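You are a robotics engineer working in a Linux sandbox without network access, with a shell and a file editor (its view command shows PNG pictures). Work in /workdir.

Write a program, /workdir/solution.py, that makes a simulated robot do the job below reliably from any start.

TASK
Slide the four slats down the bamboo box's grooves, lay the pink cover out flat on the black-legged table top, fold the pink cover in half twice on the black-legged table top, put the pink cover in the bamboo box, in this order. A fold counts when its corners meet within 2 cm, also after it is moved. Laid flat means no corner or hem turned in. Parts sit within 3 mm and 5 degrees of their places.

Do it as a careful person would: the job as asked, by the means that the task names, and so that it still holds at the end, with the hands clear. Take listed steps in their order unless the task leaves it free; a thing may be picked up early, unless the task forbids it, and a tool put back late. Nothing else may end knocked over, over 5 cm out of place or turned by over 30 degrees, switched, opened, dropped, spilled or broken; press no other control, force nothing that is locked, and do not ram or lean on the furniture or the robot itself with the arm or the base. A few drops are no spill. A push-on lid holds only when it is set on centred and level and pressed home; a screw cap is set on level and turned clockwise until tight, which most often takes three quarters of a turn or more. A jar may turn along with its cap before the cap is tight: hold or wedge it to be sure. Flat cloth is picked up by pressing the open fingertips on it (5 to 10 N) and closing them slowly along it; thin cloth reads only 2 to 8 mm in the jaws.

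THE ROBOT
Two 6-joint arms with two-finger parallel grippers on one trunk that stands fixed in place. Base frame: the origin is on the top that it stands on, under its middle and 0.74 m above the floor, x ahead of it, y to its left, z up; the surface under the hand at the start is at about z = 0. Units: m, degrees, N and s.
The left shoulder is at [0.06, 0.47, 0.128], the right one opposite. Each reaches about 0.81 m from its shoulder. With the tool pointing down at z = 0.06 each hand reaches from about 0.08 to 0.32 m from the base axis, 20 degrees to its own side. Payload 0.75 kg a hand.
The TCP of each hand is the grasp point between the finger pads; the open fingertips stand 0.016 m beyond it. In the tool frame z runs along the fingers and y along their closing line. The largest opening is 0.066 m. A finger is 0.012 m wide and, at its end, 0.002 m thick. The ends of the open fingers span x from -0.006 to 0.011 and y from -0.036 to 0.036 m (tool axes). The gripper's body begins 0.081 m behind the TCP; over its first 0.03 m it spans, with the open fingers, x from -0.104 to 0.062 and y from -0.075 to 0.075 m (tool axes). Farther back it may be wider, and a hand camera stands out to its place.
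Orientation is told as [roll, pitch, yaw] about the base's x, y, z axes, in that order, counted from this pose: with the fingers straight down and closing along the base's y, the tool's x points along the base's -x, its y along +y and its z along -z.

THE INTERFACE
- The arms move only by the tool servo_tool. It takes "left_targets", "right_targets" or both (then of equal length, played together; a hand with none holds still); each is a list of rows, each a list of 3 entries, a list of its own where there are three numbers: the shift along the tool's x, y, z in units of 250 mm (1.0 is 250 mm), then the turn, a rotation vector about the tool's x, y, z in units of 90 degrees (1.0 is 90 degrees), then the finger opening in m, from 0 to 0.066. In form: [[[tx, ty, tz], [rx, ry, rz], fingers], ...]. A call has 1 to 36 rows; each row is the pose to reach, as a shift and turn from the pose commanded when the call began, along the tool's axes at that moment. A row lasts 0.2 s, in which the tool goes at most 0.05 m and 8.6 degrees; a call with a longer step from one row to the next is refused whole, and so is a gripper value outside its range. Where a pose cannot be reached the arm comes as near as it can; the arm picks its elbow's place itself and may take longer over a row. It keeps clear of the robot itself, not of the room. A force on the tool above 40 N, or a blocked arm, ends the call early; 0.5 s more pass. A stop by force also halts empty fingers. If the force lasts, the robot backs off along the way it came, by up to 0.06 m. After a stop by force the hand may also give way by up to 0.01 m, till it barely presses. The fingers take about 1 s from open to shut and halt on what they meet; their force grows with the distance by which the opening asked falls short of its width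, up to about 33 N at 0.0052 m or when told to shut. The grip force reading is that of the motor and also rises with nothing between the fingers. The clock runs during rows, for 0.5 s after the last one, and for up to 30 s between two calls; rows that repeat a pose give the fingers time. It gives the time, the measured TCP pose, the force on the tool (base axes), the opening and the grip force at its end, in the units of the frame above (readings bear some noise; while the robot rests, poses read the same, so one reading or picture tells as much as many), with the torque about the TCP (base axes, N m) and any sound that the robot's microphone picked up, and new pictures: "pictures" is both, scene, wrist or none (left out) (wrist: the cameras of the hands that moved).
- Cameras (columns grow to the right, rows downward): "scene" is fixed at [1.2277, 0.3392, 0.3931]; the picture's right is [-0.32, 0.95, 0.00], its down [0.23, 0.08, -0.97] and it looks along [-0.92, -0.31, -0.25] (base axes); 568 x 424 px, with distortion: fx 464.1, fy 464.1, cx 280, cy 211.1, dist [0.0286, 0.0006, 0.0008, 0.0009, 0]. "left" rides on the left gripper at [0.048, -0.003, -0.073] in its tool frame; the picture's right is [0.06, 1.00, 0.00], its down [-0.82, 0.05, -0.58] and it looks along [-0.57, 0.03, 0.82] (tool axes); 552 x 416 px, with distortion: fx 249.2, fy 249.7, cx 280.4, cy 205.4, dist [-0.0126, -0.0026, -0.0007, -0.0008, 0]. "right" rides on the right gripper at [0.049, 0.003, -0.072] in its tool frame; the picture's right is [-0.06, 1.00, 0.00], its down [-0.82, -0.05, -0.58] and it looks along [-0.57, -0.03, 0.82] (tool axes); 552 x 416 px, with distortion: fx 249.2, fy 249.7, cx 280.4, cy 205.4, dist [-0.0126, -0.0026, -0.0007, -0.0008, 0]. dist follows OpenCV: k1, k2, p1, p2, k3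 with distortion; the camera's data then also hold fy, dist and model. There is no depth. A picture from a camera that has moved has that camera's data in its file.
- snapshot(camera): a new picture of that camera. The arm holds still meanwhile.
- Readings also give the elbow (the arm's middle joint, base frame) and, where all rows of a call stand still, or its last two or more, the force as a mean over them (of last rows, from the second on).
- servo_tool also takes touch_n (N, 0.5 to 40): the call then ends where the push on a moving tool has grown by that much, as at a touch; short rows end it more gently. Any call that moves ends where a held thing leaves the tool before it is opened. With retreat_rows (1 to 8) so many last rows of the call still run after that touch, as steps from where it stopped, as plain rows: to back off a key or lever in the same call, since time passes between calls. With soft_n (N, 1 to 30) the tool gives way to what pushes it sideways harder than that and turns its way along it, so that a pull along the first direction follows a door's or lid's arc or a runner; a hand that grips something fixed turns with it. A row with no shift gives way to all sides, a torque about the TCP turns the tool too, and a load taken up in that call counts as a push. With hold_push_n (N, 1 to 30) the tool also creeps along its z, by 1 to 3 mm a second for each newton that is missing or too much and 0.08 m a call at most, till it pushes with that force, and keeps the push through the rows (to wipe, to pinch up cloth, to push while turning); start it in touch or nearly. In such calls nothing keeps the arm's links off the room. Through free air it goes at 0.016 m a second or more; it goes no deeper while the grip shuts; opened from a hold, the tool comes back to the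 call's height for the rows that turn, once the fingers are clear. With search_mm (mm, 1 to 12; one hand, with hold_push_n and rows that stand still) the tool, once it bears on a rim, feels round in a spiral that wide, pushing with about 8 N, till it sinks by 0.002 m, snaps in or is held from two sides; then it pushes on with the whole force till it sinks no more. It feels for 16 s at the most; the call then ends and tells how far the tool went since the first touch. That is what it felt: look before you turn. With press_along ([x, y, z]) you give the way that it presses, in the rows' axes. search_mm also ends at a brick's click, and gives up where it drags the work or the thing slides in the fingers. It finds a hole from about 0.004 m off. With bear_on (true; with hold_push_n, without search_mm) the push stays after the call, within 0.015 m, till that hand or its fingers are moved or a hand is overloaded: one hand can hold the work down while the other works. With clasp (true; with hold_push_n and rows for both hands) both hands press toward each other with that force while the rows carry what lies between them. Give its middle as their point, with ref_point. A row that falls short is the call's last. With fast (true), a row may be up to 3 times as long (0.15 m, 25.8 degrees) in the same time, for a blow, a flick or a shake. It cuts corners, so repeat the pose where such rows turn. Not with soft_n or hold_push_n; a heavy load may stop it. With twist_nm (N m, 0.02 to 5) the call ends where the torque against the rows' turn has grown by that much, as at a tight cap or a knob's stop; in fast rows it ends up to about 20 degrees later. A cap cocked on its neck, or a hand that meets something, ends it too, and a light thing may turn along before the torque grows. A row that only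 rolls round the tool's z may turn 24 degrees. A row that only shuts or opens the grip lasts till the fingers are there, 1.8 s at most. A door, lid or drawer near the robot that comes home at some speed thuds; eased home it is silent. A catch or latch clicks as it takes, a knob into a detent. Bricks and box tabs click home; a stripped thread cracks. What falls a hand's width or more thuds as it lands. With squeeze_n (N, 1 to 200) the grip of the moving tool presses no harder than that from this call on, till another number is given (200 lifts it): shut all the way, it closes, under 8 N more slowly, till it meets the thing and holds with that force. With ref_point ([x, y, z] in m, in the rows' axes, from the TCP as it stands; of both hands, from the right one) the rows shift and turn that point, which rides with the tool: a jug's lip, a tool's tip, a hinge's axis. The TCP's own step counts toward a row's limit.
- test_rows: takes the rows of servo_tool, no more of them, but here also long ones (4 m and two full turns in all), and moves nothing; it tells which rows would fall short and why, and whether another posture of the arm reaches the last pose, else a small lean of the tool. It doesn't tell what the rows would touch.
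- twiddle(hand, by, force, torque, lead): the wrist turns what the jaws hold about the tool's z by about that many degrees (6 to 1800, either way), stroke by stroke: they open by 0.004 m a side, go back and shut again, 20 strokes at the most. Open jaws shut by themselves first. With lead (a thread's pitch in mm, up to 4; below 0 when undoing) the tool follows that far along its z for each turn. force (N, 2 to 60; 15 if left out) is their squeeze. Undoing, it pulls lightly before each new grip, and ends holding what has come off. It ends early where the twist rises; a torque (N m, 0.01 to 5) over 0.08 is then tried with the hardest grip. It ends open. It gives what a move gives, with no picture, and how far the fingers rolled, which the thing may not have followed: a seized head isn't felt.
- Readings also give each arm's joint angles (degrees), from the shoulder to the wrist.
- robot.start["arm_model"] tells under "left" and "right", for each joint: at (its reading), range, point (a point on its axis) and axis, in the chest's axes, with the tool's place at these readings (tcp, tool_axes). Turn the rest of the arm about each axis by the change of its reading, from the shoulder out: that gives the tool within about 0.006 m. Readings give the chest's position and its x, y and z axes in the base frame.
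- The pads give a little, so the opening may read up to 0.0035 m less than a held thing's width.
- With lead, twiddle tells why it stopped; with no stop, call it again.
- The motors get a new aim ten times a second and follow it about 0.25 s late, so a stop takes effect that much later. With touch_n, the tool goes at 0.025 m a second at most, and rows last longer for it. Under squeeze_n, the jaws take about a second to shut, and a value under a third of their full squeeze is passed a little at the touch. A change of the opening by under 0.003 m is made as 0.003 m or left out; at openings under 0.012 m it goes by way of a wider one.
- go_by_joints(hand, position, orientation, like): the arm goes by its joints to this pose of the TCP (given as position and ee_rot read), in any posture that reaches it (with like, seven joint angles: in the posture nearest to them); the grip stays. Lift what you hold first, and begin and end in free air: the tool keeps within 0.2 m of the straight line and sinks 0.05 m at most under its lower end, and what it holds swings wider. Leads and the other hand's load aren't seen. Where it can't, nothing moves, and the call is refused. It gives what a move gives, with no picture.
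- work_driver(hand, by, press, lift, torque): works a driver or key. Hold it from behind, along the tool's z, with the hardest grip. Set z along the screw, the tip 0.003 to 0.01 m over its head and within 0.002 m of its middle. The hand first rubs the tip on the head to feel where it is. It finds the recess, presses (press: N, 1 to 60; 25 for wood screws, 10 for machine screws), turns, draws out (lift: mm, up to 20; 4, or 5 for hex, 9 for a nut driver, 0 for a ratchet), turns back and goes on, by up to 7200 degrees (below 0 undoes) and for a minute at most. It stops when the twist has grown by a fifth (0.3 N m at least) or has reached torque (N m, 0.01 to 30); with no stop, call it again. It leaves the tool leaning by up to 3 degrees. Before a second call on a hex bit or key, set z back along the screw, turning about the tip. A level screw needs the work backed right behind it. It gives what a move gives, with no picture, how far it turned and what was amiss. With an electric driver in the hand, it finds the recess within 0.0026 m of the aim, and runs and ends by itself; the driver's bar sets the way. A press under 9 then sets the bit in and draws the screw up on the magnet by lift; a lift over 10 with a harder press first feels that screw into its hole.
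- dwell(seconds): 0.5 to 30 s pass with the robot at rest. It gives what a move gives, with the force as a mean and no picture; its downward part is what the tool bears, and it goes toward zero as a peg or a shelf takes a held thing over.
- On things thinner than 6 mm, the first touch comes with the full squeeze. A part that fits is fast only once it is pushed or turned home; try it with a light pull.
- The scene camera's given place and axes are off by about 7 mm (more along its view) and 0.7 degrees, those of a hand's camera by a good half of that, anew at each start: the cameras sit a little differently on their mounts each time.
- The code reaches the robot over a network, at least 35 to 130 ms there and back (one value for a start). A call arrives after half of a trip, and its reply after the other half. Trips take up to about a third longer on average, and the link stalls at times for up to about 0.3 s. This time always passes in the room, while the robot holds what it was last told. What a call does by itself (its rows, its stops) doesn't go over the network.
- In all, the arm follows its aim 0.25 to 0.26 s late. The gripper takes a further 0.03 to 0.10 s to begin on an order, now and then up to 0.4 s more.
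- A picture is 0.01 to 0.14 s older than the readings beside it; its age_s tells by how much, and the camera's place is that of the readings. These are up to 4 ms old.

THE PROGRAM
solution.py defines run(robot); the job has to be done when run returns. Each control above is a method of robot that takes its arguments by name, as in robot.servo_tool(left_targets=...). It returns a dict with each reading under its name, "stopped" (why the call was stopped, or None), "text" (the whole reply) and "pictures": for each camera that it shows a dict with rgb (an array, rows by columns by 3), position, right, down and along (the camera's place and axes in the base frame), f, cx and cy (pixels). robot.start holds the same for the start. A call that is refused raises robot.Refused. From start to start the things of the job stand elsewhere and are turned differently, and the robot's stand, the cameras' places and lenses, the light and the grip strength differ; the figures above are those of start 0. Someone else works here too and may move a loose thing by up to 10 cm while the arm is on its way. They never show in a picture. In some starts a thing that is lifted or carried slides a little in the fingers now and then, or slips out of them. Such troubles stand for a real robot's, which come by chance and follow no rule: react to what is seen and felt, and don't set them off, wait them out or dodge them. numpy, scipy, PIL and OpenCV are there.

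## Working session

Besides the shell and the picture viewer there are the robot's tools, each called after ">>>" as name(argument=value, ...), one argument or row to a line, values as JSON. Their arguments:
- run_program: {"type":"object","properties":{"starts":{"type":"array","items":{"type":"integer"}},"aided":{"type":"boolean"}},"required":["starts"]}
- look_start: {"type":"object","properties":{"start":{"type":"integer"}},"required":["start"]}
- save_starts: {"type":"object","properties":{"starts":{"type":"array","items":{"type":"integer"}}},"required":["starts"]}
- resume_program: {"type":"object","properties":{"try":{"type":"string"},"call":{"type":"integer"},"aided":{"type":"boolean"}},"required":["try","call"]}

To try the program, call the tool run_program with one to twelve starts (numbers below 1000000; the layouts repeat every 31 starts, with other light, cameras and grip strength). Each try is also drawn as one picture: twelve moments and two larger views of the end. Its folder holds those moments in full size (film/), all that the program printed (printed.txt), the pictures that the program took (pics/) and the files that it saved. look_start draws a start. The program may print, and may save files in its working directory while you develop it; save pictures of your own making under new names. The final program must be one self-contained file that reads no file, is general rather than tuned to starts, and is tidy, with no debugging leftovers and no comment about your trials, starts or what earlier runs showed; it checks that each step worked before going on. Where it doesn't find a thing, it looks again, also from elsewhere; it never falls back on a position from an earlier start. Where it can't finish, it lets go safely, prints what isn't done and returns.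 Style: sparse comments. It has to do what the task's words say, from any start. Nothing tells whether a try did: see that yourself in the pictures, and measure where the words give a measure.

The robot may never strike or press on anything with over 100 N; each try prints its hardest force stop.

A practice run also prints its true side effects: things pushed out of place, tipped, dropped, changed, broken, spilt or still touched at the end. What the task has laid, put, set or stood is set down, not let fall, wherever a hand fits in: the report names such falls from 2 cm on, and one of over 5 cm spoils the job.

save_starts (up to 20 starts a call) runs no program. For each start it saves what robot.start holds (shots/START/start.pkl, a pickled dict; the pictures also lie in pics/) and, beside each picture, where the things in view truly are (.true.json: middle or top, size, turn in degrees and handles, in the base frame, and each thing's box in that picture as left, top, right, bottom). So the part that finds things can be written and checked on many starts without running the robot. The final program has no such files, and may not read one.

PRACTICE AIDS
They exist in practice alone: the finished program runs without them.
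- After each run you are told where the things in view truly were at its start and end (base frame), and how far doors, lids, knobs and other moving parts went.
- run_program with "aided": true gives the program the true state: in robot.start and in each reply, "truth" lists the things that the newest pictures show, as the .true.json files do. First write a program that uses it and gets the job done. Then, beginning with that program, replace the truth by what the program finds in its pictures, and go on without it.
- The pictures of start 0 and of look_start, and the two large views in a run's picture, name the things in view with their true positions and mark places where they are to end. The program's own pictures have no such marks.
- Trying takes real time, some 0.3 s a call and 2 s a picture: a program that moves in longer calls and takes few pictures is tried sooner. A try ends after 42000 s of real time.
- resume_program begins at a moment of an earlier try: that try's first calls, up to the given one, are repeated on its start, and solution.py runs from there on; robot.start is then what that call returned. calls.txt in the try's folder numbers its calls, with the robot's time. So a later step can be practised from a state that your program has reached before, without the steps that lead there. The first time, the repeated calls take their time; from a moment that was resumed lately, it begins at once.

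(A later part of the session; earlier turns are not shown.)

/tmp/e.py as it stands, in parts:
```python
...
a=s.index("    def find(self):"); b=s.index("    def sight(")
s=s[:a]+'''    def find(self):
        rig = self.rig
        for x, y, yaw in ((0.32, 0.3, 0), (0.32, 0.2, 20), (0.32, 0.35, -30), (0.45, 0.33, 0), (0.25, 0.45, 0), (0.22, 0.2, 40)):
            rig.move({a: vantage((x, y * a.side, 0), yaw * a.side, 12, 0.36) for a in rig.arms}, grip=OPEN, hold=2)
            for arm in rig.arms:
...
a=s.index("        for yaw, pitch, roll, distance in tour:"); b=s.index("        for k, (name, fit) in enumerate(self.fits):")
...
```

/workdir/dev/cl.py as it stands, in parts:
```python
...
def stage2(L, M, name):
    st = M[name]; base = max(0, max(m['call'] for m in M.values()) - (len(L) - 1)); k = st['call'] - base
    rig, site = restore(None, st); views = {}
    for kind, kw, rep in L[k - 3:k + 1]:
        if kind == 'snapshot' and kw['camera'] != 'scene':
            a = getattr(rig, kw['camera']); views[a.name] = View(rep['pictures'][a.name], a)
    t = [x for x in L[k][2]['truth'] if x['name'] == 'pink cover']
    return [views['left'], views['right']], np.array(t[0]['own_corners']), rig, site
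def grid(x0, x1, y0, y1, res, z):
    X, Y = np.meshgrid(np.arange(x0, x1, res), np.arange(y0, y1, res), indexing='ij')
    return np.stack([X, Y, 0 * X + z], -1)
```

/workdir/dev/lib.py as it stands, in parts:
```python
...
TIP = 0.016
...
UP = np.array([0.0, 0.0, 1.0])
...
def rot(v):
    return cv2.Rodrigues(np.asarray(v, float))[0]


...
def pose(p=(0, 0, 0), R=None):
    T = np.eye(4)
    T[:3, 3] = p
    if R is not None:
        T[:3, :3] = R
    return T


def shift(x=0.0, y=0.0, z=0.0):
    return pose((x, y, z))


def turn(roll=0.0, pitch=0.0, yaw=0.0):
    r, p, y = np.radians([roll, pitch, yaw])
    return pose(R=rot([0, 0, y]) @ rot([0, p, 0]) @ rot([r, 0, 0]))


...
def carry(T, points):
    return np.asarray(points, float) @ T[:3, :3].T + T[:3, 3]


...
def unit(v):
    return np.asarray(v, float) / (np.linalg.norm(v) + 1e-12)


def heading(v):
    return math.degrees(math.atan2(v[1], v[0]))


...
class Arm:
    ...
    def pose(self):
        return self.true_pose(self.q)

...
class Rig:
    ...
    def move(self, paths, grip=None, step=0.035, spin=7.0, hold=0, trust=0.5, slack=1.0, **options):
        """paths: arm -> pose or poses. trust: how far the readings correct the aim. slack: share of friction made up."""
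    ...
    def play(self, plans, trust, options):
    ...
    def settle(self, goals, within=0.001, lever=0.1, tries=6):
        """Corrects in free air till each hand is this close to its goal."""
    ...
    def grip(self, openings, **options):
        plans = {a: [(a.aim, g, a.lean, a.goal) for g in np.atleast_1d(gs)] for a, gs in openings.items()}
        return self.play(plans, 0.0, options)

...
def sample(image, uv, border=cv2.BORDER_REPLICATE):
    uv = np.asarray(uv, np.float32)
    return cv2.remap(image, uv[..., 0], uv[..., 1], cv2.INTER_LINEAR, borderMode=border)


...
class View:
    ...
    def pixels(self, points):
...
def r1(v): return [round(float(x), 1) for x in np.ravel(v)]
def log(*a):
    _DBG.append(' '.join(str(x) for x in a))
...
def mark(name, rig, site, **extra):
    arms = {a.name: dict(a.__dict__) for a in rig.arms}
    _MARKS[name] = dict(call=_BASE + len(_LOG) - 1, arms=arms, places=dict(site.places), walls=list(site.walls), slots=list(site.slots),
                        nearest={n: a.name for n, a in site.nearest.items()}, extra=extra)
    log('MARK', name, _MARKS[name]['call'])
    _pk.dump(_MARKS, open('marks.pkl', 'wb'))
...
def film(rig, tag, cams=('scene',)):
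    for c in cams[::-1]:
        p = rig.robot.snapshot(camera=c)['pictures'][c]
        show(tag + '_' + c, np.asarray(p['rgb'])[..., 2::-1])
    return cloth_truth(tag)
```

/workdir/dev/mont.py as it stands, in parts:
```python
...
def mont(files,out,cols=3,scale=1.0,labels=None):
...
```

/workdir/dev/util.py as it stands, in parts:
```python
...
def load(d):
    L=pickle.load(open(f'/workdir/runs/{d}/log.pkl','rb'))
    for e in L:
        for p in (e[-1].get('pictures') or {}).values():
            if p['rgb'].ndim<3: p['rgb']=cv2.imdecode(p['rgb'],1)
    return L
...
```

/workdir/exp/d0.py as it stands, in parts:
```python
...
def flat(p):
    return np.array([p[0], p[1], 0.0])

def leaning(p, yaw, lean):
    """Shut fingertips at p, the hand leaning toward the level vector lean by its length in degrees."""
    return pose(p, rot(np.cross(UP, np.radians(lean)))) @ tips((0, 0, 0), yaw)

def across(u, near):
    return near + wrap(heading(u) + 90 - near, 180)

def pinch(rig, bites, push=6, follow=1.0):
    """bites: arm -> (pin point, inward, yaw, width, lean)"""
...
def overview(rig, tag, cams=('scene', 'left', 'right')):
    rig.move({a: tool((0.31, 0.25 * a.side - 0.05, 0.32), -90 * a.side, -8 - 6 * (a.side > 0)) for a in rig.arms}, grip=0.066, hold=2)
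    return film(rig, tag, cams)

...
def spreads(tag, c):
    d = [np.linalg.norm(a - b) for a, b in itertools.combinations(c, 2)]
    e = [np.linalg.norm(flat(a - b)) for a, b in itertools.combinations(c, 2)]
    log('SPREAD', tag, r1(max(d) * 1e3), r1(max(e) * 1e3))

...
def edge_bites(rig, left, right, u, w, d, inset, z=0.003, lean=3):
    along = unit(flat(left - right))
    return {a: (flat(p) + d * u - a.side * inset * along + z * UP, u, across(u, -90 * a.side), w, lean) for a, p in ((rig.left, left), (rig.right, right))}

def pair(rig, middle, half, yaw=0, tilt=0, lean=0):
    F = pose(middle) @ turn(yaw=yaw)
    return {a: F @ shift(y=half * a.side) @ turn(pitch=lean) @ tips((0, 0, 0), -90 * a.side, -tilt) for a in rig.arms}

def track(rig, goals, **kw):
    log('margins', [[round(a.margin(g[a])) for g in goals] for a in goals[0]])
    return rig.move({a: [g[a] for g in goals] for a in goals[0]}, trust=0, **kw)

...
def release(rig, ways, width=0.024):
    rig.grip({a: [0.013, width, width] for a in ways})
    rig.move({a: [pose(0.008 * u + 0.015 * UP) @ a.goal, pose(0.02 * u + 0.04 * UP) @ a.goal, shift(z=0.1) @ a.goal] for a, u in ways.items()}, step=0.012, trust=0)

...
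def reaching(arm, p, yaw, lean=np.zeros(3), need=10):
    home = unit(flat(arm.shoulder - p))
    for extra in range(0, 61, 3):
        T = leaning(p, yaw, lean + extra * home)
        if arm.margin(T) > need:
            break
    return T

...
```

```bash
cd /workdir && cat src/40_slats.py && cat dev/hook.py dev/build.sh dev/resume.py dev/cl.py dev/c.sh dev/r.sh dev/t30.py dev/util.py dev/state.py
```

```text
# ---------------------------------------------------------------- the slats

class Slats:
    """One hand draws each slat from the rack and passes it to the other, which slides it into the box."""
    GIVE = tool((0.093, 0, 0.013), 0, 20)
    TAKE = tool((-0.021, 0, 0.012), 180, 7)
    AJAR = 0.03
    RIM = LEDGE - FLOOR

    def __init__(self, rig, site):
        self.rig, self.site = rig, site
        self.giver, self.taker = site.nearest['rack'], site.nearest['box']
        self.link = np.eye(4)
        self.box = self.seat = self.side = self.flip = self.taken = self.held = self.slip = None

    @staticmethod
    def holds(arm):
        return 0.002 < arm.width < 0.009

    def keep(self, arm):
        if not self.holds(arm):
            raise Failed('a slat slipped from the %s hand' % arm.name)

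    def draw_out(self):
        rig, site, arm = self.rig, self.site, self.giver
        for _ in range(4):
            rack = site.places['rack']
            rig.move({arm: vantage(rack[:3, 3], wrap(heading(rack[:3, 0]), 180), 10, 0.27)}, grip=OPEN, hold=2)
            fit = site.sight(arm, 'rack')
            if np.linalg.norm(gap(rack, fit.T)[:3]) > 0.02:
                continue
            slot = min(site.slots, key=lambda k: arm.side * (fit.T @ slot_pose(k))[1, 3])
            slat = fit.T @ slot_pose(slot)
            grasp = slat @ turn(yaw=180 * (slat[0, 0] < 0)) @ self.GIVE
            rig.move({arm: shift(z=0.045) @ grasp}, grip=self.AJAR)
            if rig.move({arm: grasp}, step=0.015, touch_n=14):
                rig.settle({arm: grasp}, 0.0015)
                rig.grip({arm: 0.0})
                if self.holds(arm):
                    rig.move({arm: shift(z=0.075) @ grasp}, step=0.02)
                    if self.holds(arm):
                        return site.slots.remove(slot)
            rig.grip({arm: self.AJAR})
            rig.move({arm: shift(z=0.075) @ grasp})
        raise Failed('no slat could be drawn from the rack')

    def rehearse(self, side):
        """Sights the box from just above where the next slat goes, in the posture that will insert it."""
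        arm = self.taker
        for _ in range(3):
            seat = self.site.places['box'] @ wall_pose(side)
            self.side, self.flip = side, turn(yaw=180 * (seat[:3, 0] @ (seat[:3, 3] - arm.shoulder) > 0))
            self.rig.move({arm: seat @ self.flip @ vantage((0.02, 0, 0), 180, 10, 0.26)}, grip=OPEN, hold=2)
            self.set_box(self.site.sight(arm, 'box').T)
            if np.linalg.norm(gap(seat, self.seat)[:3]) < 0.02:
                break

    def set_box(self, box):
        self.box, self.seat = box, box @ wall_pose(self.side) @ self.flip

    def pass_over(self):
        rig, giver, taker = self.rig, self.giver, self.taker
        spot = shift(0.3, 0.07 * taker.side, 0.16) @ turn(yaw=90 * giver.side)
        rig.move({giver: [shift(0.3, 0.14 * giver.side, 0.16) @ turn(yaw=45 * giver.side) @ self.GIVE, spot @ self.GIVE]})
        for roll in (30, 42, 20):
            self.keep(giver)
            rig.move({taker: spot @ turn(roll=roll * giver.side) @ vantage((0.02, 0, 0), 180, 35, 0.23)}, grip=OPEN, hold=2)
            view, guess, A = rig.look(taker), giver.pose @ inv(self.GIVE), adjoint(self.GIVE)
            fit = best_fit(view, slat_shape(view, guess), guess, spread(3, 1) + A @ spread((3, 0, 3), (0, 4, 0)) @ A.T, 0.8, 20)
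            e = gap(guess, fit.T); log('pass', round(fit.score, 2), fit.count, r1(e[:3] * 1e3), np.round(np.degrees(e[3:]), 2)); show('pass', draw(fit))  #D
            if fit.score < 0.55:
                continue
            given, grasp = inv(giver.pose) @ fit.T, fit.T @ self.TAKE
            rig.move({taker: [grasp @ shift(z=-0.06), grasp]}, grip=self.AJAR, step=0.025)
            rig.settle({taker: grasp}, 0.0012)
            rig.grip({taker: 0.0})
            if self.holds(taker):
                self.held = nudge(gap(taker.pose, giver.pose @ given @ self.TAKE) * [1, 0, 1, 0, 1, 0]) @ inv(self.TAKE)
                rig.grip({giver: self.AJAR})
                return rig.move({giver: giver.goal @ shift(z=-0.06)})
            rig.grip({taker: self.AJAR})
            rig.move({taker: grasp @ shift(z=-0.06)})
        raise Failed('a slat could not be passed from hand to hand')

    def check_grip(self):
        """Measures the slat's sideways place in the jaws with that hand's own camera."""
        view = self.rig.look(self.taker)
        T = view.hand @ self.held
        fit = Fit(view, slat_shape(view, T), T, spread((0.01, 1.5, 0.01), (0.01, 0.01, 0.7)))
        e = gap(view.hand @ self.held, fit.T); log('own', round(fit.score, 2), fit.count, r1(e[:3] * 1e3), np.round(np.degrees(e[3:]), 2))  #D
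        if fit.score > 0.5:
            self.held = inv(view.hand) @ fit.T
        self.taken, self.slip = self.held, np.zeros(2)

    def post_watcher(self):
        middle, wall = self.box[:3, 3], self.seat[:3, 3]
        for share in (0.45, 0.3, 0.15, 0):
            eye = middle + [share * (middle - wall)[0], 0.34 * self.giver.side, 0]
            yaw = heading(0.3 * middle + 0.7 * wall - eye)
            T = shift(eye[0], eye[1]) @ turn(yaw=yaw) @ tool((0.085, 0, 0.17), 0, -52)
            if self.giver.margin(T) > 12:
                break
        self.rig.move({self.giver: T}, grip=OPEN, hold=3)

    def outline(self, box, T, slips, pad=np.eye(4)):
        """Fits the slat, which has risen and pivoted about pad from pose T by one of these slips."""
        poses = np.array([T @ shift(z=rise) @ pad @ turn(pitch=pivot) @ inv(pad) for rise, pivot in slips])
        shape = slat_shape(box.view, poses[len(poses) // 2], box.T)
        offsets = [shift(x, y) for x in (-0.0015, 0, 0.0015) for y in (-0.0015, 0, 0.0015)]
        merit = np.array([edge_strength(box.view, shape, poses @ offset) for offset in offsets])
        j, k = np.unravel_index(merit.argmax(), merit.shape)
        T = poses[k] @ offsets[j]
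        return Fit(box.view, slat_shape(box.view, T, box.T), T, spread((1.2, 1, 0.8), (0.5, 0.3, 0.2)), (2, 2)), np.array(slips[k])

    def ends(self, slat):
        """Heights of a slat's lower corners above the narrow part of the grooves."""
        return carry(inv(self.box) @ slat, np.array([(1, 0, -1), (-1, 0, -1)]) * SLAT / 2)[:, 2] - LEDGE

    def watch(self, first=False):
        """Follows the box and the slat's slip in the jaws with the free hand's camera."""
        self.keep(self.taker)
        box = self.site.sight(self.giver, 'box')
        link = gap(box.T, self.box)
        if first and np.linalg.norm(link[:3]) < 0.006 and abs(link[5]) < 0.03:
            self.link = nudge(link)
        self.set_box(box.T @ self.link)
        log('   link', r1(link[:3] * 1e3), r1(np.degrees(link[3:])))  #D
        hand = box.T @ inv(self.box) @ self.taker.pose
        slips = [self.slip + (rise, pivot) for rise in np.arange(-0.014, 0.0141, 0.001) for pivot in np.arange(-10, 10.1, 0.5)]
        fit, slip = self.outline(box, hand @ self.taken, slips, pose((inv(self.taken) @ shift(z=0.006))[:3, 3]))
        if fit.score > 0.45:
            self.slip, self.held = slip, self.taken @ nudge(gap(hand @ self.taken, fit.T) * [1, 0, 1, 0, 1, 0])
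        e = gap(self.seat, self.taker.pose @ self.held); log('   ends', r1(self.ends(self.taker.pose @ self.held) * 1e3), 'est', r1(e[:3] * 1e3 + [0, 0, 35]), r1(np.degrees(e[3:])), 'fit', round(fit.score, 2), r1(slip * [1e3, 1]), 'true', [(t['centre'], t['yaw'], t['tilt']) for t in truth('side slat') if t['centre'][1] < -0.2 and np.linalg.norm(np.subtract(t['centre'][:2], self.seat[:2, 3])) < 0.05], [t['centre'][:2] for t in truth('bamboo box')]); show('watch', draw(fit))  #D
        return self.ends(self.taker.pose @ self.held)

    def at(self, height, along=0.0, tilt=0.0):
        return self.seat @ nudge([along, 0, height, 0, tilt, 0]) @ inv(self.held)

    def jiggle(self, depth, tilt, toward, size, count=19):
        """Lowers the slat lightly, leaning toward one end and sweeping the other one sideways."""
        arm, path = self.taker, []
        start = gap(self.seat, arm.pose @ self.held) * [0, 0, 1, 0, 1, 0]
        goal = np.array([0, 0, self.RIM - depth, 0, tilt, 0])
        for k in range(1, count + 1):
            swing = 0.5 * size * math.sin(2 * math.pi * k / 8) * min(1, (count - k) / 3)
            shake = np.array([(1.2 * size - 0.0014) * toward, swing, 0, 0, 0, -toward * swing / (SLAT[0] / 2)])
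            path.append(self.seat @ nudge(start + (goal - start) * min(1, k / (0.75 * count)) + shake) @ inv(self.held))
        self.rig.move({arm: path}, trust=0.5)
        if arm.force[2] > 3.5:
            arm.aim = shift(z=-0.5 * (arm.pose - arm.goal)[2, 3] - max(0, arm.force[2] - 6) / 1500) @ arm.aim

    def thread(self):
        """Feels first one end of the slat into its groove, then the other."""
        above = self.at(self.RIM + 0.011, -0.002, 0.045)
        self.rig.move({self.taker: above}, hold=1)
        self.rig.settle({self.taker: above}, 0.001, 0.12)
        pivot, tries = self.slip[1], [0, 0, 0]
        while True:
            ends = self.watch()
            if ends.max() < -0.014:
                return True
            stage = 2 if ends.max() < -0.006 else int(ends.min() < -0.0025)
            tries[stage] += 1
            size = 0.0025 + 0.0005 * tries[stage]
            if abs(self.slip[1] - pivot) > 11 or tries[stage] > 4:
                return False
            if stage == 0:
                self.jiggle(-0.5 * max(ends[0], 0) * (ends[0] < 0.005), 0.045, -1, size)
            elif stage == 1:
                toward = np.clip((ends[1] - ends[0]) / 0.004, -1, 1) * (ends.max() > -0.0015)
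                self.jiggle(0.005 - min(ends.max(), 0), 0, toward, size)
            else:
                self.jiggle(0.023, 0, 0, 0.001, 8)

    def level(self):
        """Stands the slat on the posts, beside the grooves, to turn it back straight in the jaws."""
        rig, arm = self.rig, self.taker
        beside = self.seat @ shift(0, 0.006, POST_TOP - FLOOR)
        rig.move({arm: shift(z=0.008) @ beside @ inv(self.held)}, hold=1)
        self.held, self.slip = self.taken @ shift(z=self.slip[0]), self.slip * [1, 0]
        rig.move({arm: shift(z=-0.003) @ beside @ inv(self.held)}, step=0.003, spin=1.5, trust=0, hold=1)
        rig.move({arm: self.at(self.RIM + 0.02)}, hold=1)

    def insert(self):
        rig, arm = self.rig, self.taker
        rig.move({arm: [self.at(0.12), self.at(self.RIM + 0.02)]})
        self.post_watcher()
        self.check_grip()
        for attempt in range(5):
            self.watch(attempt == 0)
            if self.thread():
                rig.move({arm: self.at(-0.005)}, step=0.002, trust=0, touch_n=8)
                if self.watch().max() < 0.012 - self.RIM:
                    rig.grip({arm: self.AJAR})
                    return rig.move({arm: shift(z=0.08) @ arm.goal})
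            rig.move({arm: shift(z=0.015 - self.ends(arm.pose @ self.held).min()) @ arm.goal}, step=0.01, hold=1)
            self.level()
        raise Failed('a slat would not go down its grooves')

    def press_home(self):
        """Checks that the slat stands on the box's floor, and presses its higher end down if not."""
        rig, arm = self.rig, self.taker
        for _ in range(3):
            box = self.site.sight(self.giver, 'box')
            self.set_box(box.T @ self.link)
            slips = [(rise, pivot) for rise in np.arange(-0.002, 0.0161, 0.001) for pivot in np.arange(-3, 3.1, 0.5)]
            fit, _ = self.outline(box, box.T @ inv(self.box) @ self.seat, slips)
            ends = self.ends(self.box @ inv(box.T) @ fit.T) + self.RIM
            log('   home', r1(ends * 1e3), round(fit.score, 2), fit.count)  #D
            if ends.mean() < 0.003 and fit.score > 0.45:
                return
            top = self.seat @ shift(-0.03, 0, SLAT[2] / 2 + TIP) @ pose(R=self.TAKE[:3, :3])
            rig.move({arm: shift(z=0.03) @ top}, grip=0.0, hold=4)
            rig.move({arm: shift(z=-0.006) @ top}, step=0.003, touch_n=10)
            rig.move({arm: shift(z=0.06) @ top})
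        print('A slat may not be fully home.')

    def run(self):
        box = self.site.places['box']
        for side in sorted(range(4), key=lambda k: self.giver.side * (box @ wall_pose(k))[1, 3]):
            self.draw_out()
            self.rehearse(side)
            self.pass_over()
            self.insert()
            self.press_home()
            self.site.walls.append(side)


import pickle as _pk, time as _tm
_LOG = []; _DBG = []
def r1(v): return [round(float(x), 1) for x in np.ravel(v)]
def log(*a):
    _DBG.append(' '.join(str(x) for x in a))
def show(name, im):
    cv2.imwrite(f'd_{len(_LOG):03d}_{name}.png', im)
def draw(fit, k=1):
    v = fit.view
    im = cv2.resize(v.rgb[..., ::-1], None, fx=k, fy=k, interpolation=cv2.INTER_CUBIC)
    ok = fit.shape.visible(carry(inv(fit.T), v.T[:3, 3]))
    for u in v.pixels(carry(fit.T, fit.shape.P[ok])): cv2.circle(im, tuple(int(round(x)) for x in (u + .5) * k - .5), 0 if k < 3 else 1, (255, 255, 0), -1)
    return im
def truth(name):
    for kind, kw, rep in _LOG[::-1]:
        t = [x for x in rep.get('truth', []) if x['name'] == name and 'top' not in x]
        if t or rep.get('pictures'): return t
    return []
class _Rec:
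    def __init__(s, robot):
        s.r = robot; s.start = robot.start; s.Refused = robot.Refused; _LOG.append(('start', {}, dict(robot.start)))
    def __getattr__(s, n):
        def f(**kw):
            rep = getattr(s.r, n)(**kw); _LOG.append((n, kw, dict(rep)))
            if n == 'snapshot': log('  snap', len(_LOG) - 1, kw['camera'])
            return rep
        return f
_run = run
def run(robot):
    t0 = _tm.time()
    try: _run(_Rec(robot))
    except Exception:
        import traceback; log(traceback.format_exc()); print(traceback.format_exc()[-120:])
    finally:
        log('real time', round(_tm.time() - t0), 'cpu', round(_tm.process_time()))
        open('dbg.txt', 'w').write('\n'.join(_DBG) + '\n')
        for n, kw, rep in _LOG:
            if rep.get('pictures'): rep['pictures'] = {c: dict(p, rgb=cv2.imencode('.png', np.asarray(p['rgb']))[1]) for c, p in rep['pictures'].items()}
        _pk.dump(_LOG, open('log.pkl', 'wb'))
_MARKS = {}
_BASE = globals().get('_BASE', 0)
def mark(name, rig, site, **extra):
    arms = {a.name: dict(a.__dict__) for a in rig.arms}
    _MARKS[name] = dict(call=_BASE + len(_LOG) - 1, arms=arms, places=dict(site.places), walls=list(site.walls), slots=list(site.slots),
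                        nearest={n: a.name for n, a in site.nearest.items()}, extra=extra)
    log('MARK', name, _MARKS[name]['call'])
    _pk.dump(_MARKS, open('marks.pkl', 'wb'))
def restore(robot, st):
    rig = Rig.__new__(Rig); rig.robot = robot; rig.stopped = None
    for n, d in st['arms'].items():
        a = Arm.__new__(Arm); a.__dict__.update(d); setattr(rig, n, a)
    rig.arms = [rig.left, rig.right]
    site = Site(rig); site.places = dict(st['places']); site.walls = list(st['walls']); site.slots = list(st['slots'])
    site.nearest = {n: getattr(rig, a) for n, a in st['nearest'].items()}
    return rig, site
def cloth_truth(tag=''):
    t = truth('pink cover')
    if t:
        log('TRUE', tag, (np.array(t[0]['own_corners']) * 1e3).round().astype(int).tolist(), t[0]['lies_open'], t[0]['top_z'], {k: v for k, v in t[0].items() if k not in ('name', 'centre', 'corners', 'own_corners', 'lies_open', 'top_z', 'box')})
        return np.array(t[0]['own_corners'])
def film(rig, tag, cams=('scene',)):
    for c in cams[::-1]:
        p = rig.robot.snapshot(camera=c)['pictures'][c]
        show(tag + '_' + c, np.asarray(p['rgb'])[..., 2::-1])
    return cloth_truth(tag)
#!/bin/bash
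# build.sh [final | extra.py]
cd /workdir
if [ "$1" = final ]; then cat src/*.py | grep -v '#D$' > solution.py
else cat src/*.py $1 dev/hook.py > solution.py; fi
python3 -m py_compile solution.py; cat src/*.py dev/hook.py > dev/lib.py
"""resume.py RUN MARK exp.py : builds solution.py that restores the mark and calls go(rig, site, extra) of exp.py"""
import sys,pickle,base64,subprocess
run,m,exp=sys.argv[1:4]
st=pickle.load(open(f'/workdir/runs/{run}/marks.pkl','rb'))[m]
open('/tmp/extra.py','w').write(open(exp).read()+f'''
import pickle as _p, base64 as _b
_ST = _p.loads(_b.b64decode({base64.b64encode(pickle.dumps(st))!r}))
_BASE = {st['call']}
def run(robot):
    rig, site = restore(robot, _ST)
    go(rig, site, _ST['extra'])
''')
subprocess.run(['/workdir/dev/build.sh','/tmp/extra.py']); print('try',run,'call',st['call'])
from util import *
import re, ast
def stage(run, name):
    """views (left, right) and true corners at a mark made right after an overview"""
    L = load(run); M = pickle.load(open(f'/workdir/runs/{run}/marks.pkl', 'rb'))
    return stage2(L, M, name)
def stage2(L, M, name):
    st = M[name]; base = max(0, max(m['call'] for m in M.values()) - (len(L) - 1)); k = st['call'] - base
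    rig, site = restore(None, st); views = {}
    for kind, kw, rep in L[k - 3:k + 1]:
        if kind == 'snapshot' and kw['camera'] != 'scene':
            a = getattr(rig, kw['camera']); views[a.name] = View(rep['pictures'][a.name], a)
    t = [x for x in L[k][2]['truth'] if x['name'] == 'pink cover']
    return [views['left'], views['right']], np.array(t[0]['own_corners']), rig, site
def grid(x0, x1, y0, y1, res, z):
    X, Y = np.meshgrid(np.arange(x0, x1, res), np.arange(y0, y1, res), indexing='ij')
    return np.stack([X, Y, 0 * X + z], -1)
#!/bin/bash
# c.sh COLS patterns: newest run's short log + cloth crops
cd /workdir; r=${RUN:-$(ls runs | tail -1)}; echo $r
grep -v '^  snap\|^  move' runs/$r/dbg.txt | cut -c1-200
c=$1; shift
python3 dev/crop.py $c $(for p in "$@"; do ls runs/$r/d_*$p*.png; done | sort -u)
#!/bin/bash
# r.sh [cols scale patterns]: newest run's short log + montage
cd /workdir; r=$(ls runs | tail -1); echo $r
grep -v '^  snap\|^  move' runs/$r/dbg.txt | cut -c1-220
c=${1:-4}; s=${2:-0.8}; shift; shift
[ $# = 0 ] && set -- ''
dev/v.sh $r $c $s "$@"
from cl import *
ims=[];lab=[]
for s in (1,7,13,16,20,28):
    run=f'031_start{s}'; L=load(run); M=pickle.load(open(f'/workdir/runs/{run}/marks.pkl','rb'))
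    vs,c,rig,site=stage2(L,M,'heap')
    if s in (1,16,20):
      for v in vs:
        G=grid(0.2,0.52,-0.25,0.15,0.001,0.005); im=sample(v.rgb,v.pixels(G),cv2.BORDER_CONSTANT)[...,::-1].copy()
        for p in c: cv2.circle(im,(int((p[1]+0.25)*1e3),int((p[0]-0.2)*1e3)),3,(255,0,0),1)
        ims.append(im[::-1,::-1].copy()); lab.append(f'{s} {v.arm.name}')
    if s==13: continue
    vs,c,rig,site=stage2(L,M,'flat2')
    for v in vs:
        def col(P): 
            uv=v.pixels(P); ok=v.inside(uv)&(sample(v.hidden,uv[None])[0]<0.01); x=np.median(sample(v.image,uv[None])[0][ok],0); return x.round().astype(int),np.log(x[[0,2]]/x[1]).round(2)
        m=c.mean(0); e=np.concatenate([np.linspace(c[k],c[(k+1)%4],20) for k in range(4)])
        print(s,v.arm.name,'pink',*col(m+(e-m)*0.85),'hem',*col(m+(e-m)*0.975),'wood',*col(m+(e-m)*1.12))
mont(ims,'/tmp/a.png',4,1,lab)
import sys; sys.path.insert(0,'/workdir/dev')
from lib import *
import lib, pickle, json, glob, time
from mont import mont
np.set_printoptions(precision=4, suppress=True, linewidth=170)
def load(d):
    L=pickle.load(open(f'/workdir/runs/{d}/log.pkl','rb'))
    for e in L:
        for p in (e[-1].get('pictures') or {}).values():
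            if p['rgb'].ndim<3: p['rgb']=cv2.imdecode(p['rgb'],1)
    return L
def mkview(arm,pic):
    return View(pic,arm)
"""state.py RUN...: makes marks.pkl for an old slat run by exact replay."""
import sys; sys.path.insert(0,'/workdir/dev')
from replay import *
for run in sys.argv[1:]:
    ns,robot=space(run)
    rec=ns['_Rec'](robot); rig=ns['Rig'](rec); site=ns['Site'](rig); site.survey(); ns['Slats'](rig,site).run()
    st=dict(call=len(robot.L)-1,arms={a.name:dict(a.__dict__) for a in rig.arms},places=site.places,walls=site.walls,slots=site.slots,nearest={n:a.name for n,a in site.nearest.items()},extra={})
    pickle.dump({'slats':st},open(f'/workdir/runs/{run}/marks.pkl','wb')); print(run,st['call'],robot.i)
```

View /workdir/start0/pics/000_scene.png

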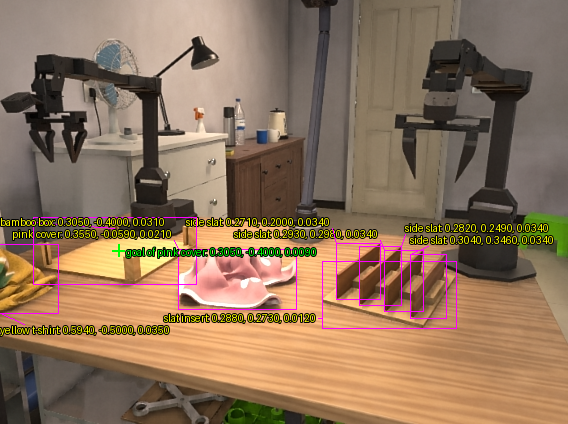

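```bash
cd /workdir && dev/build.sh exp/d2.py && cd dev && cat > t31.py <<'E'
from cl import *
ims=[];lab=[]
for s in (1,16,28):
    run=f'031_start{s}'; L=load(run); M=pickle.load(open(f'/workdir/runs/{run}/marks.pkl','rb'))
    for st in ('heap','flat1','fold1','fold2'):
      if s!=1 and st not in ('flat1',): continue
      vs,c,rig,site=stage2(L,M,st)
      for v in vs:
        G=grid(0.05,0.6,-0.32,0.22,0.0015,0.005); im=sample(v.rgb,v.pixels(G),cv2.BORDER_CONSTANT)[...,::-1].copy()
        for p in c: cv2.circle(im,(int((p[1]+0.32)/.0015),int((p[0]-0.05)/.0015)),3,(255,0,0),1)
        ims.append(im[::-1,::-1].copy()); lab.append(f'{s} {st} {v.arm.name}')
mont(ims,'/tmp/a.png',4,1,lab)
E
python3 t31.py; cat mont.py
```

```text
import sys,cv2,numpy as np
def mont(files,out,cols=3,scale=1.0,labels=None):
    ims=[]
    for i,f in enumerate(files):
        im=cv2.imread(f) if isinstance(f,str) else f.copy()
        im=cv2.resize(im,None,fx=scale,fy=scale,interpolation=cv2.INTER_AREA if scale<1 else cv2.INTER_CUBIC)
        l=labels[i] if labels else (f[-28:] if isinstance(f,str) else str(i))
        cv2.putText(im,l,(4,14),0,0.45,(0,0,0),3);cv2.putText(im,l,(4,14),0,0.45,(0,255,255),1)
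        ims.append(im)
    h=max(i.shape[0] for i in ims);w=max(i.shape[1] for i in ims)
    rows=(len(ims)+cols-1)//cols
    M=np.zeros((rows*h,cols*w,3),np.uint8)
    for k,im in enumerate(ims):
        M[k//cols*h:k//cols*h+im.shape[0],k%cols*w:k%cols*w+im.shape[1]]=im
    cv2.imwrite(out,M)
if __name__=='__main__':
    mont(sys.argv[4:],sys.argv[1],int(sys.argv[2]),float(sys.argv[3]))
```

View /tmp/a.png

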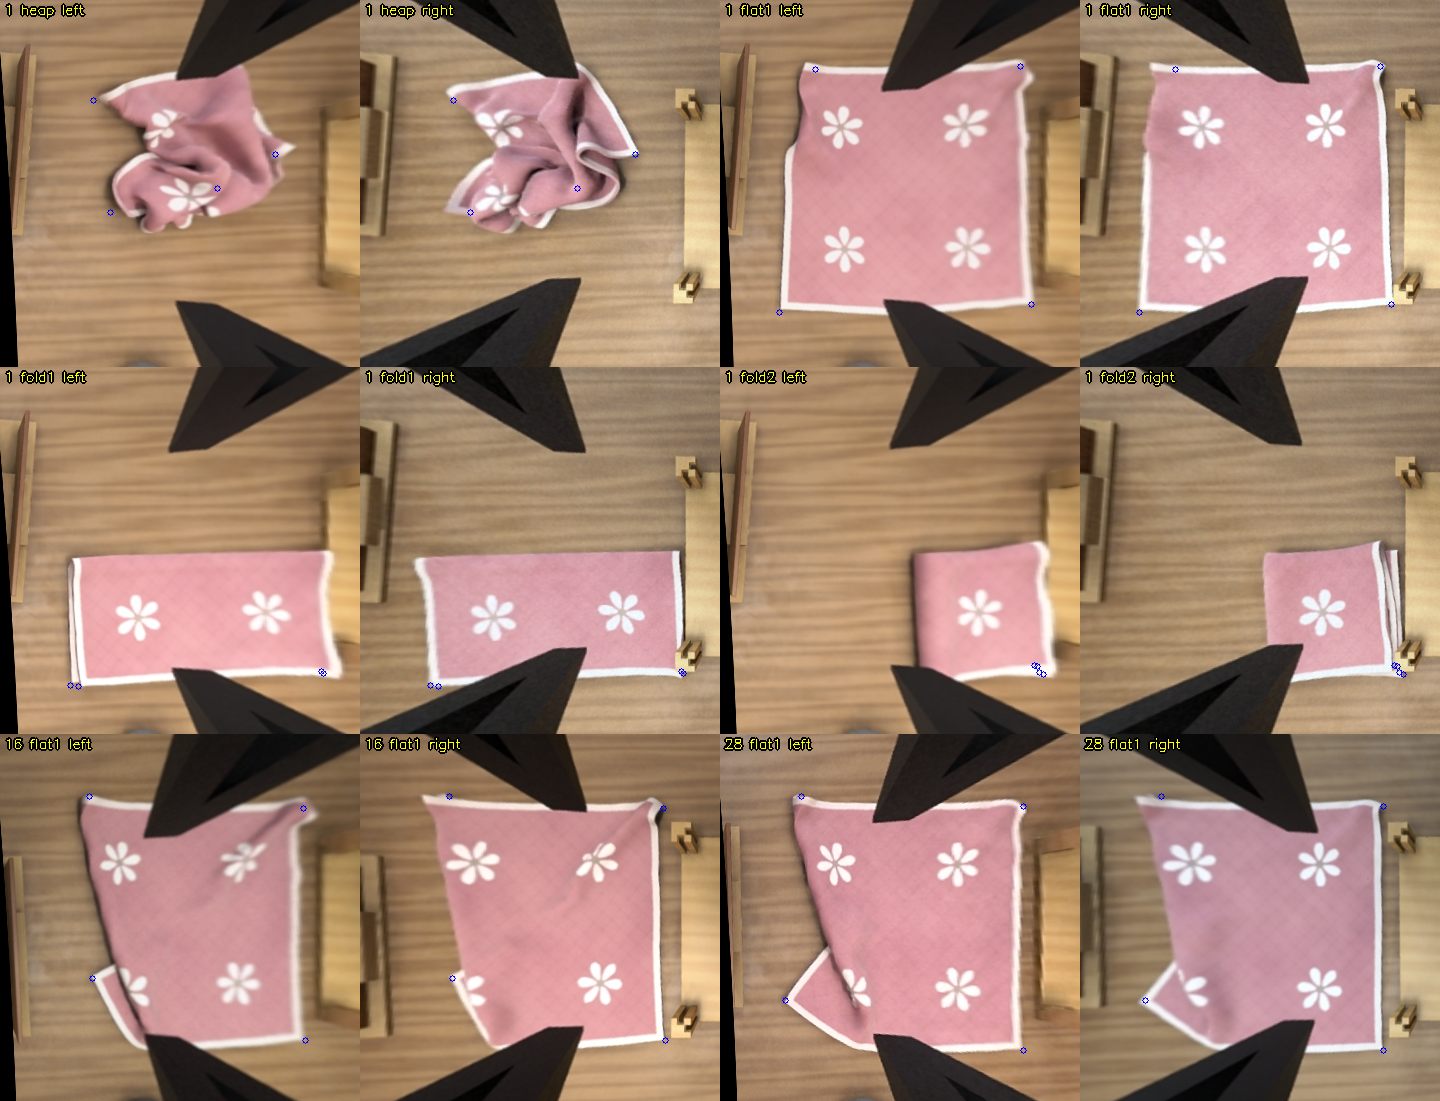

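```bash
cd /workdir && cp exp/d0.py exp/e0.py && cat >> exp/e0.py <<'E'

def turn_strip(rig, l, r, y=-0.13, x=0.315, w=0.052, d=0.043, inset=0.02):
    e = unit(flat(l - r)); u = np.array([e[1], -e[0], 0])
    b = edge_bites(rig, l, r, u, w, d, inset, 0.006, 6)
    pinch(rig, b, 8)
    m = flat(b[rig.left][0] + b[rig.right][0]) / 2
    half = np.linalg.norm(flat(b[rig.left][0] - b[rig.right][0])) / 2
    def at(p, yaw, lean=0):
        F = pose(p) @ turn(yaw=yaw)
        return {a: reaching(a, carry(F, (0, half * a.side, 0)), yaw - 90 * a.side, lean * F[:3, 0]) for a in rig.arms}
    h = heading(u)
    track(rig, [at(m + 0.035 * UP, h), at(m + 0.03 * u + 0.11 * UP, h), at(m + 0.08 * u + 0.2 * UP, h)], step=0.02)
    track(rig, [at((0.27, -0.02, 0.24), 20), at((0.3, 0.02, 0.24), 55), at((x, y + d + 0.16, 0.22), 90)], hold=3, step=0.025, spin=4)
    film(rig, 'thang')
    track(rig, [at((x, y + d + s, z), 90, -l) for s, z, l in ((0.16, 0.165, 0), (0.12, 0.13, 0), (0.07, 0.085, 3), (0.03, 0.04, 5), (0, 0.024, 5))], step=0.015, hold=1)
    film(rig, 'tdown')
    release(rig, {a: np.array([0, -0.5, 0]) for a in rig.arms}, 0.026)

def fold2s(rig, far, near, w=0.052, d=0.043, short=0.008, tilt=27):
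    """far, near: the corner pairs, on the strip's right side"""
    u = unit(flat(near - far)); e = np.cross(u, UP)
    half = 0.072
    p0, p1 = flat(far) + d * u + 0.092 * e, flat(near) - (d + short) * u + 0.092 * e
    h = heading(-u)
    b = {a: (p0 + a.side * half * e + 0.006 * UP, u, across(u, -90 * a.side), w, 6, tilt * a.side * e) for a in rig.arms}
    pinch2(rig, b, 8)
    path = [pair(rig, p0 + s * (p1 - p0) + z * UP, half, h, tilt, -l)
            for s, z, l in ((0.01, 0.035, 0), (0.08, 0.07, 0), (0.25, 0.125, 0), (0.5, 0.15, 0), (0.72, 0.13, 10), (0.87, 0.085, 15), (0.95, 0.05, 15), (1, 0.032, 15))]
    track(rig, path[:4], step=0.025)
    film(rig, 'f2mid')
    track(rig, path[4:], step=0.015, hold=1)
    film(rig, 'f2down', ('scene', 'left', 'right'))
    log([(r1((a.pose - a.goal)[:3, 3] * 1e3)) for a in rig.arms])
    release(rig, {a: u for a in rig.arms})

def pinch2(rig, bites, push=6):
    starts, ways = {}, {}
    for a, (pin, u, yaw, w, lean, side) in bites.items():
        T = pose(pin, rot(np.cross(UP, np.radians(-lean * u)))) @ leaning((0, 0, 0), yaw, side)
        ways[a] = np.sign(T[:3, 1] @ u)
        starts[a] = T @ shift(y=-ways[a] * w / 2)
    above = {a: shift(z=0.014) @ T for a, T in starts.items()}
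    rig.move({a: [shift(z=0.05) @ T, T] for a, T in above.items()}, grip={a: b[3] for a, b in bites.items()})
    rig.settle(above, 0.002, tries=3)
    rig.move({a: shift(z=0.001) @ T for a, T in starts.items()}, step=0.004)
    shut = np.clip((np.arange(15) - 4) / 9, 0, 1)
    plans = {a: [(pose(b[1] * (b[3] - 0.005) / 2 * s) @ a.aim, b[3] * (1 - g), a.lean, a.goal) for s, g in zip(shut[1:], shut)] for a, b in bites.items()}
    if not rig.play(plans, 0.0, dict(hold_push_n=push)):
        rig.grip({a: 0.0 for a in bites})
    log('PINCH', [(a.name, a.width, r1((carry(a.pose, (0, 0, TIP)) - b[0]) * 1e3)) for a, b in bites.items()])
E
cat exp/e0.py - > exp/e1.py <<'E'

def go(rig, site, extra):
    t = film(rig, 'start')
    turn_strip(rig, t[t[:, 1] > 0].mean(0), t[t[:, 1] < 0].mean(0))
    t = overview(rig, 'turned'); mark('turned', rig, site)
    fold2s(rig, t[t[:, 0] > 0.3].mean(0), t[t[:, 0] < 0.3].mean(0))
    spreads('fold2', overview(rig, 'fold2')); mark('fold2', rig, site)
E
python3 dev/resume.py 027_start2 fold1 exp/e1.py; cat dev/crop.py
```

```text
try 027_start2 call 315
import sys,cv2,numpy as np
from mont import mont
def crop(f,pad=18):
    im=cv2.imread(f); b,g,r=[im[...,i].astype(int) for i in range(3)]
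    m=((r-g>35)&(b-g>-12)).astype(np.uint8); m=cv2.morphologyEx(m,cv2.MORPH_OPEN,np.ones((3,3),np.uint8))
    n,l,s,_=cv2.connectedComponentsWithStats(cv2.dilate(m,np.ones((5,5),np.uint8))); k=1+s[1:,4].argmax(); x,y,w,h=s[k,:4]
    c=im[max(0,y-pad):y+h+pad,max(0,x-pad):x+w+pad]; z=min(360/c.shape[1],250/c.shape[0])
    return cv2.resize(c,None,fx=z,fy=z,interpolation=cv2.INTER_CUBIC)
if __name__=='__main__':
    fs=sys.argv[2:]; mont([crop(f) for f in fs],'/tmp/a.png',int(sys.argv[1]),1,[f.split('/d_')[-1] for f in fs])
```

>>> resume_program(
  try="027_start2",
  call=315,
  aided=true,
)

```text
start 2: the program ran to its end; ended at 628 s after 36 calls; force stops 0; side effects: none; picture: runs/034_start2/film.png
truly, at the start (base frame, m): side slat middle [0.296, 0.347, 0.034], turned 19.0 degrees; side slat middle [0.313, 0.3, 0.034], turned 19.0 degrees; side slat middle [0.329, 0.252, 0.034], turned 19.0 degrees; side slat middle [0.345, 0.205, 0.034], turned 19.0 degrees; pink cover middle [0.355, -0.059, 0.021], its own corners [[0.281, 0.054, 0.04], [0.318, -0.106, 0.003], [0.369, -0.193, 0.003], [0.449, 0.079, 0.01]], 32% lying open; black-legged table top top [0.29, -0.05, 0.0], turned -90.0 degrees; bamboo box top [0.305, -0.4, 0.009], turned 0.0 degrees; slat insert middle [0.321, 0.276, 0.012], turned -71.0 degrees; bamboo box middle [0.305, -0.4, 0.031], turned -90.0 degrees; yellow t-shirt middle [0.594, -0.5, 0.035], its own corners (two of the hem, then the upper outer ends) [[0.513, -0.495, 0.002], [0.589, -0.477, 0.001], [0.61, -0.598, 0.001], [0.533, -0.427, 0.003]], the middle of its top edge [0.686, -0.552, 0.002], 17% lying open
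truly, at the end (base frame, m): side slat middle [0.321, -0.279, 0.035], turned 178.0 degrees; side slat middle [0.441, -0.41, 0.035], turned -92.0 degrees; side slat middle [0.191, -0.398, 0.035], turned -92.0 degrees; side slat middle [0.31, -0.529, 0.035], turned 178.0 degrees; pink cover middle [0.208, -0.026, 0.012], its own corners [[0.132, -0.121, 0.008], [0.105, -0.122, 0.009], [0.12, -0.114, 0.024], [0.129, -0.11, 0.003]], 27% lying open; black-legged table top top [0.29, -0.05, 0.0], turned -90.0 degrees; bamboo box top [0.316, -0.404, 0.009], turned -2.0 degrees; bamboo box middle [0.316, -0.404, 0.031], turned -92.0 degrees; slat insert middle [0.316, 0.317, 0.012], turned -71.0 degrees; yellow t-shirt middle [0.594, -0.5, 0.035], its own corners (two of the hem, then the upper outer ends) [[0.513, -0.495, 0.002], [0.589, -0.477, 0.001], [0.61, -0.598, 0.001], [0.533, -0.427, 0.003]], the middle of its top edge [0.686, -0.552, 0.002], 17% lying open
```

```bash
cd /workdir && dev/c.sh 4 thang tdown turned f2mid f2down fold2
```

```text
034_start2
TRUE start [[128, 160, 19], [120, -215, 14], [128, -217, 4], [133, 159, 4]] 0.51 0.019 {}
PINCH [('left', 0.0067, [-4.0, 2.5, -0.5]), ('right', 0.0074, [-4.2, -1.4, 0.6])]
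margins [[49, 50, 32], [40, 51, 33]]
margins [[25, 25, 27], [23, 11, 18]]
TRUE thang [[132, 73, 248], [465, 51, 235], [487, 61, 225], [128, 69, 208]] 0.13 0.249 {}
margins [[37, 40, 35, 22, 11], [18, 15, 16, 13, 20]]
TRUE tdown [[133, -88, 52], [480, -93, 51], [494, -94, 33], [129, -87, 11]] 0.46 0.052 {}
TRUE turned [[130, -122, 14], [491, -130, 13], [498, -120, 3], [127, -111, 3]] 0.49 0.019 {}
MARK turned 333
PINCH [('left', 0.0074, [9.4, -3.3, 2.6]), ('right', 0.0078, [6.7, 0.4, 3.4])]
margins [[29, 35, 44, 51], [38, 43, 51, 50]]
TRUE f2mid [[131, -120, 15], [308, -123, 142], [307, -113, 130], [129, -110, 3]] 0.28 0.156 {}
margins [[35, 22, 16, 13], [34, 22, 15, 12]]
TRUE f2down [[132, -121, 13], [169, -121, 33], [171, -111, 21], [129, -110, 4]] 0.24 0.046 {}
[[-9.4, 0.6, -4.3], [-7.0, -1.9, -4.4]]
TRUE fold2 [[132, -121, 8], [105, -122, 9], [120, -114, 24], [129, -110, 3]] 0.27 0.031 {}
SPREAD fold2 [27.5] [27.0]
MARK fold2 351
real time 224 cpu 1
```

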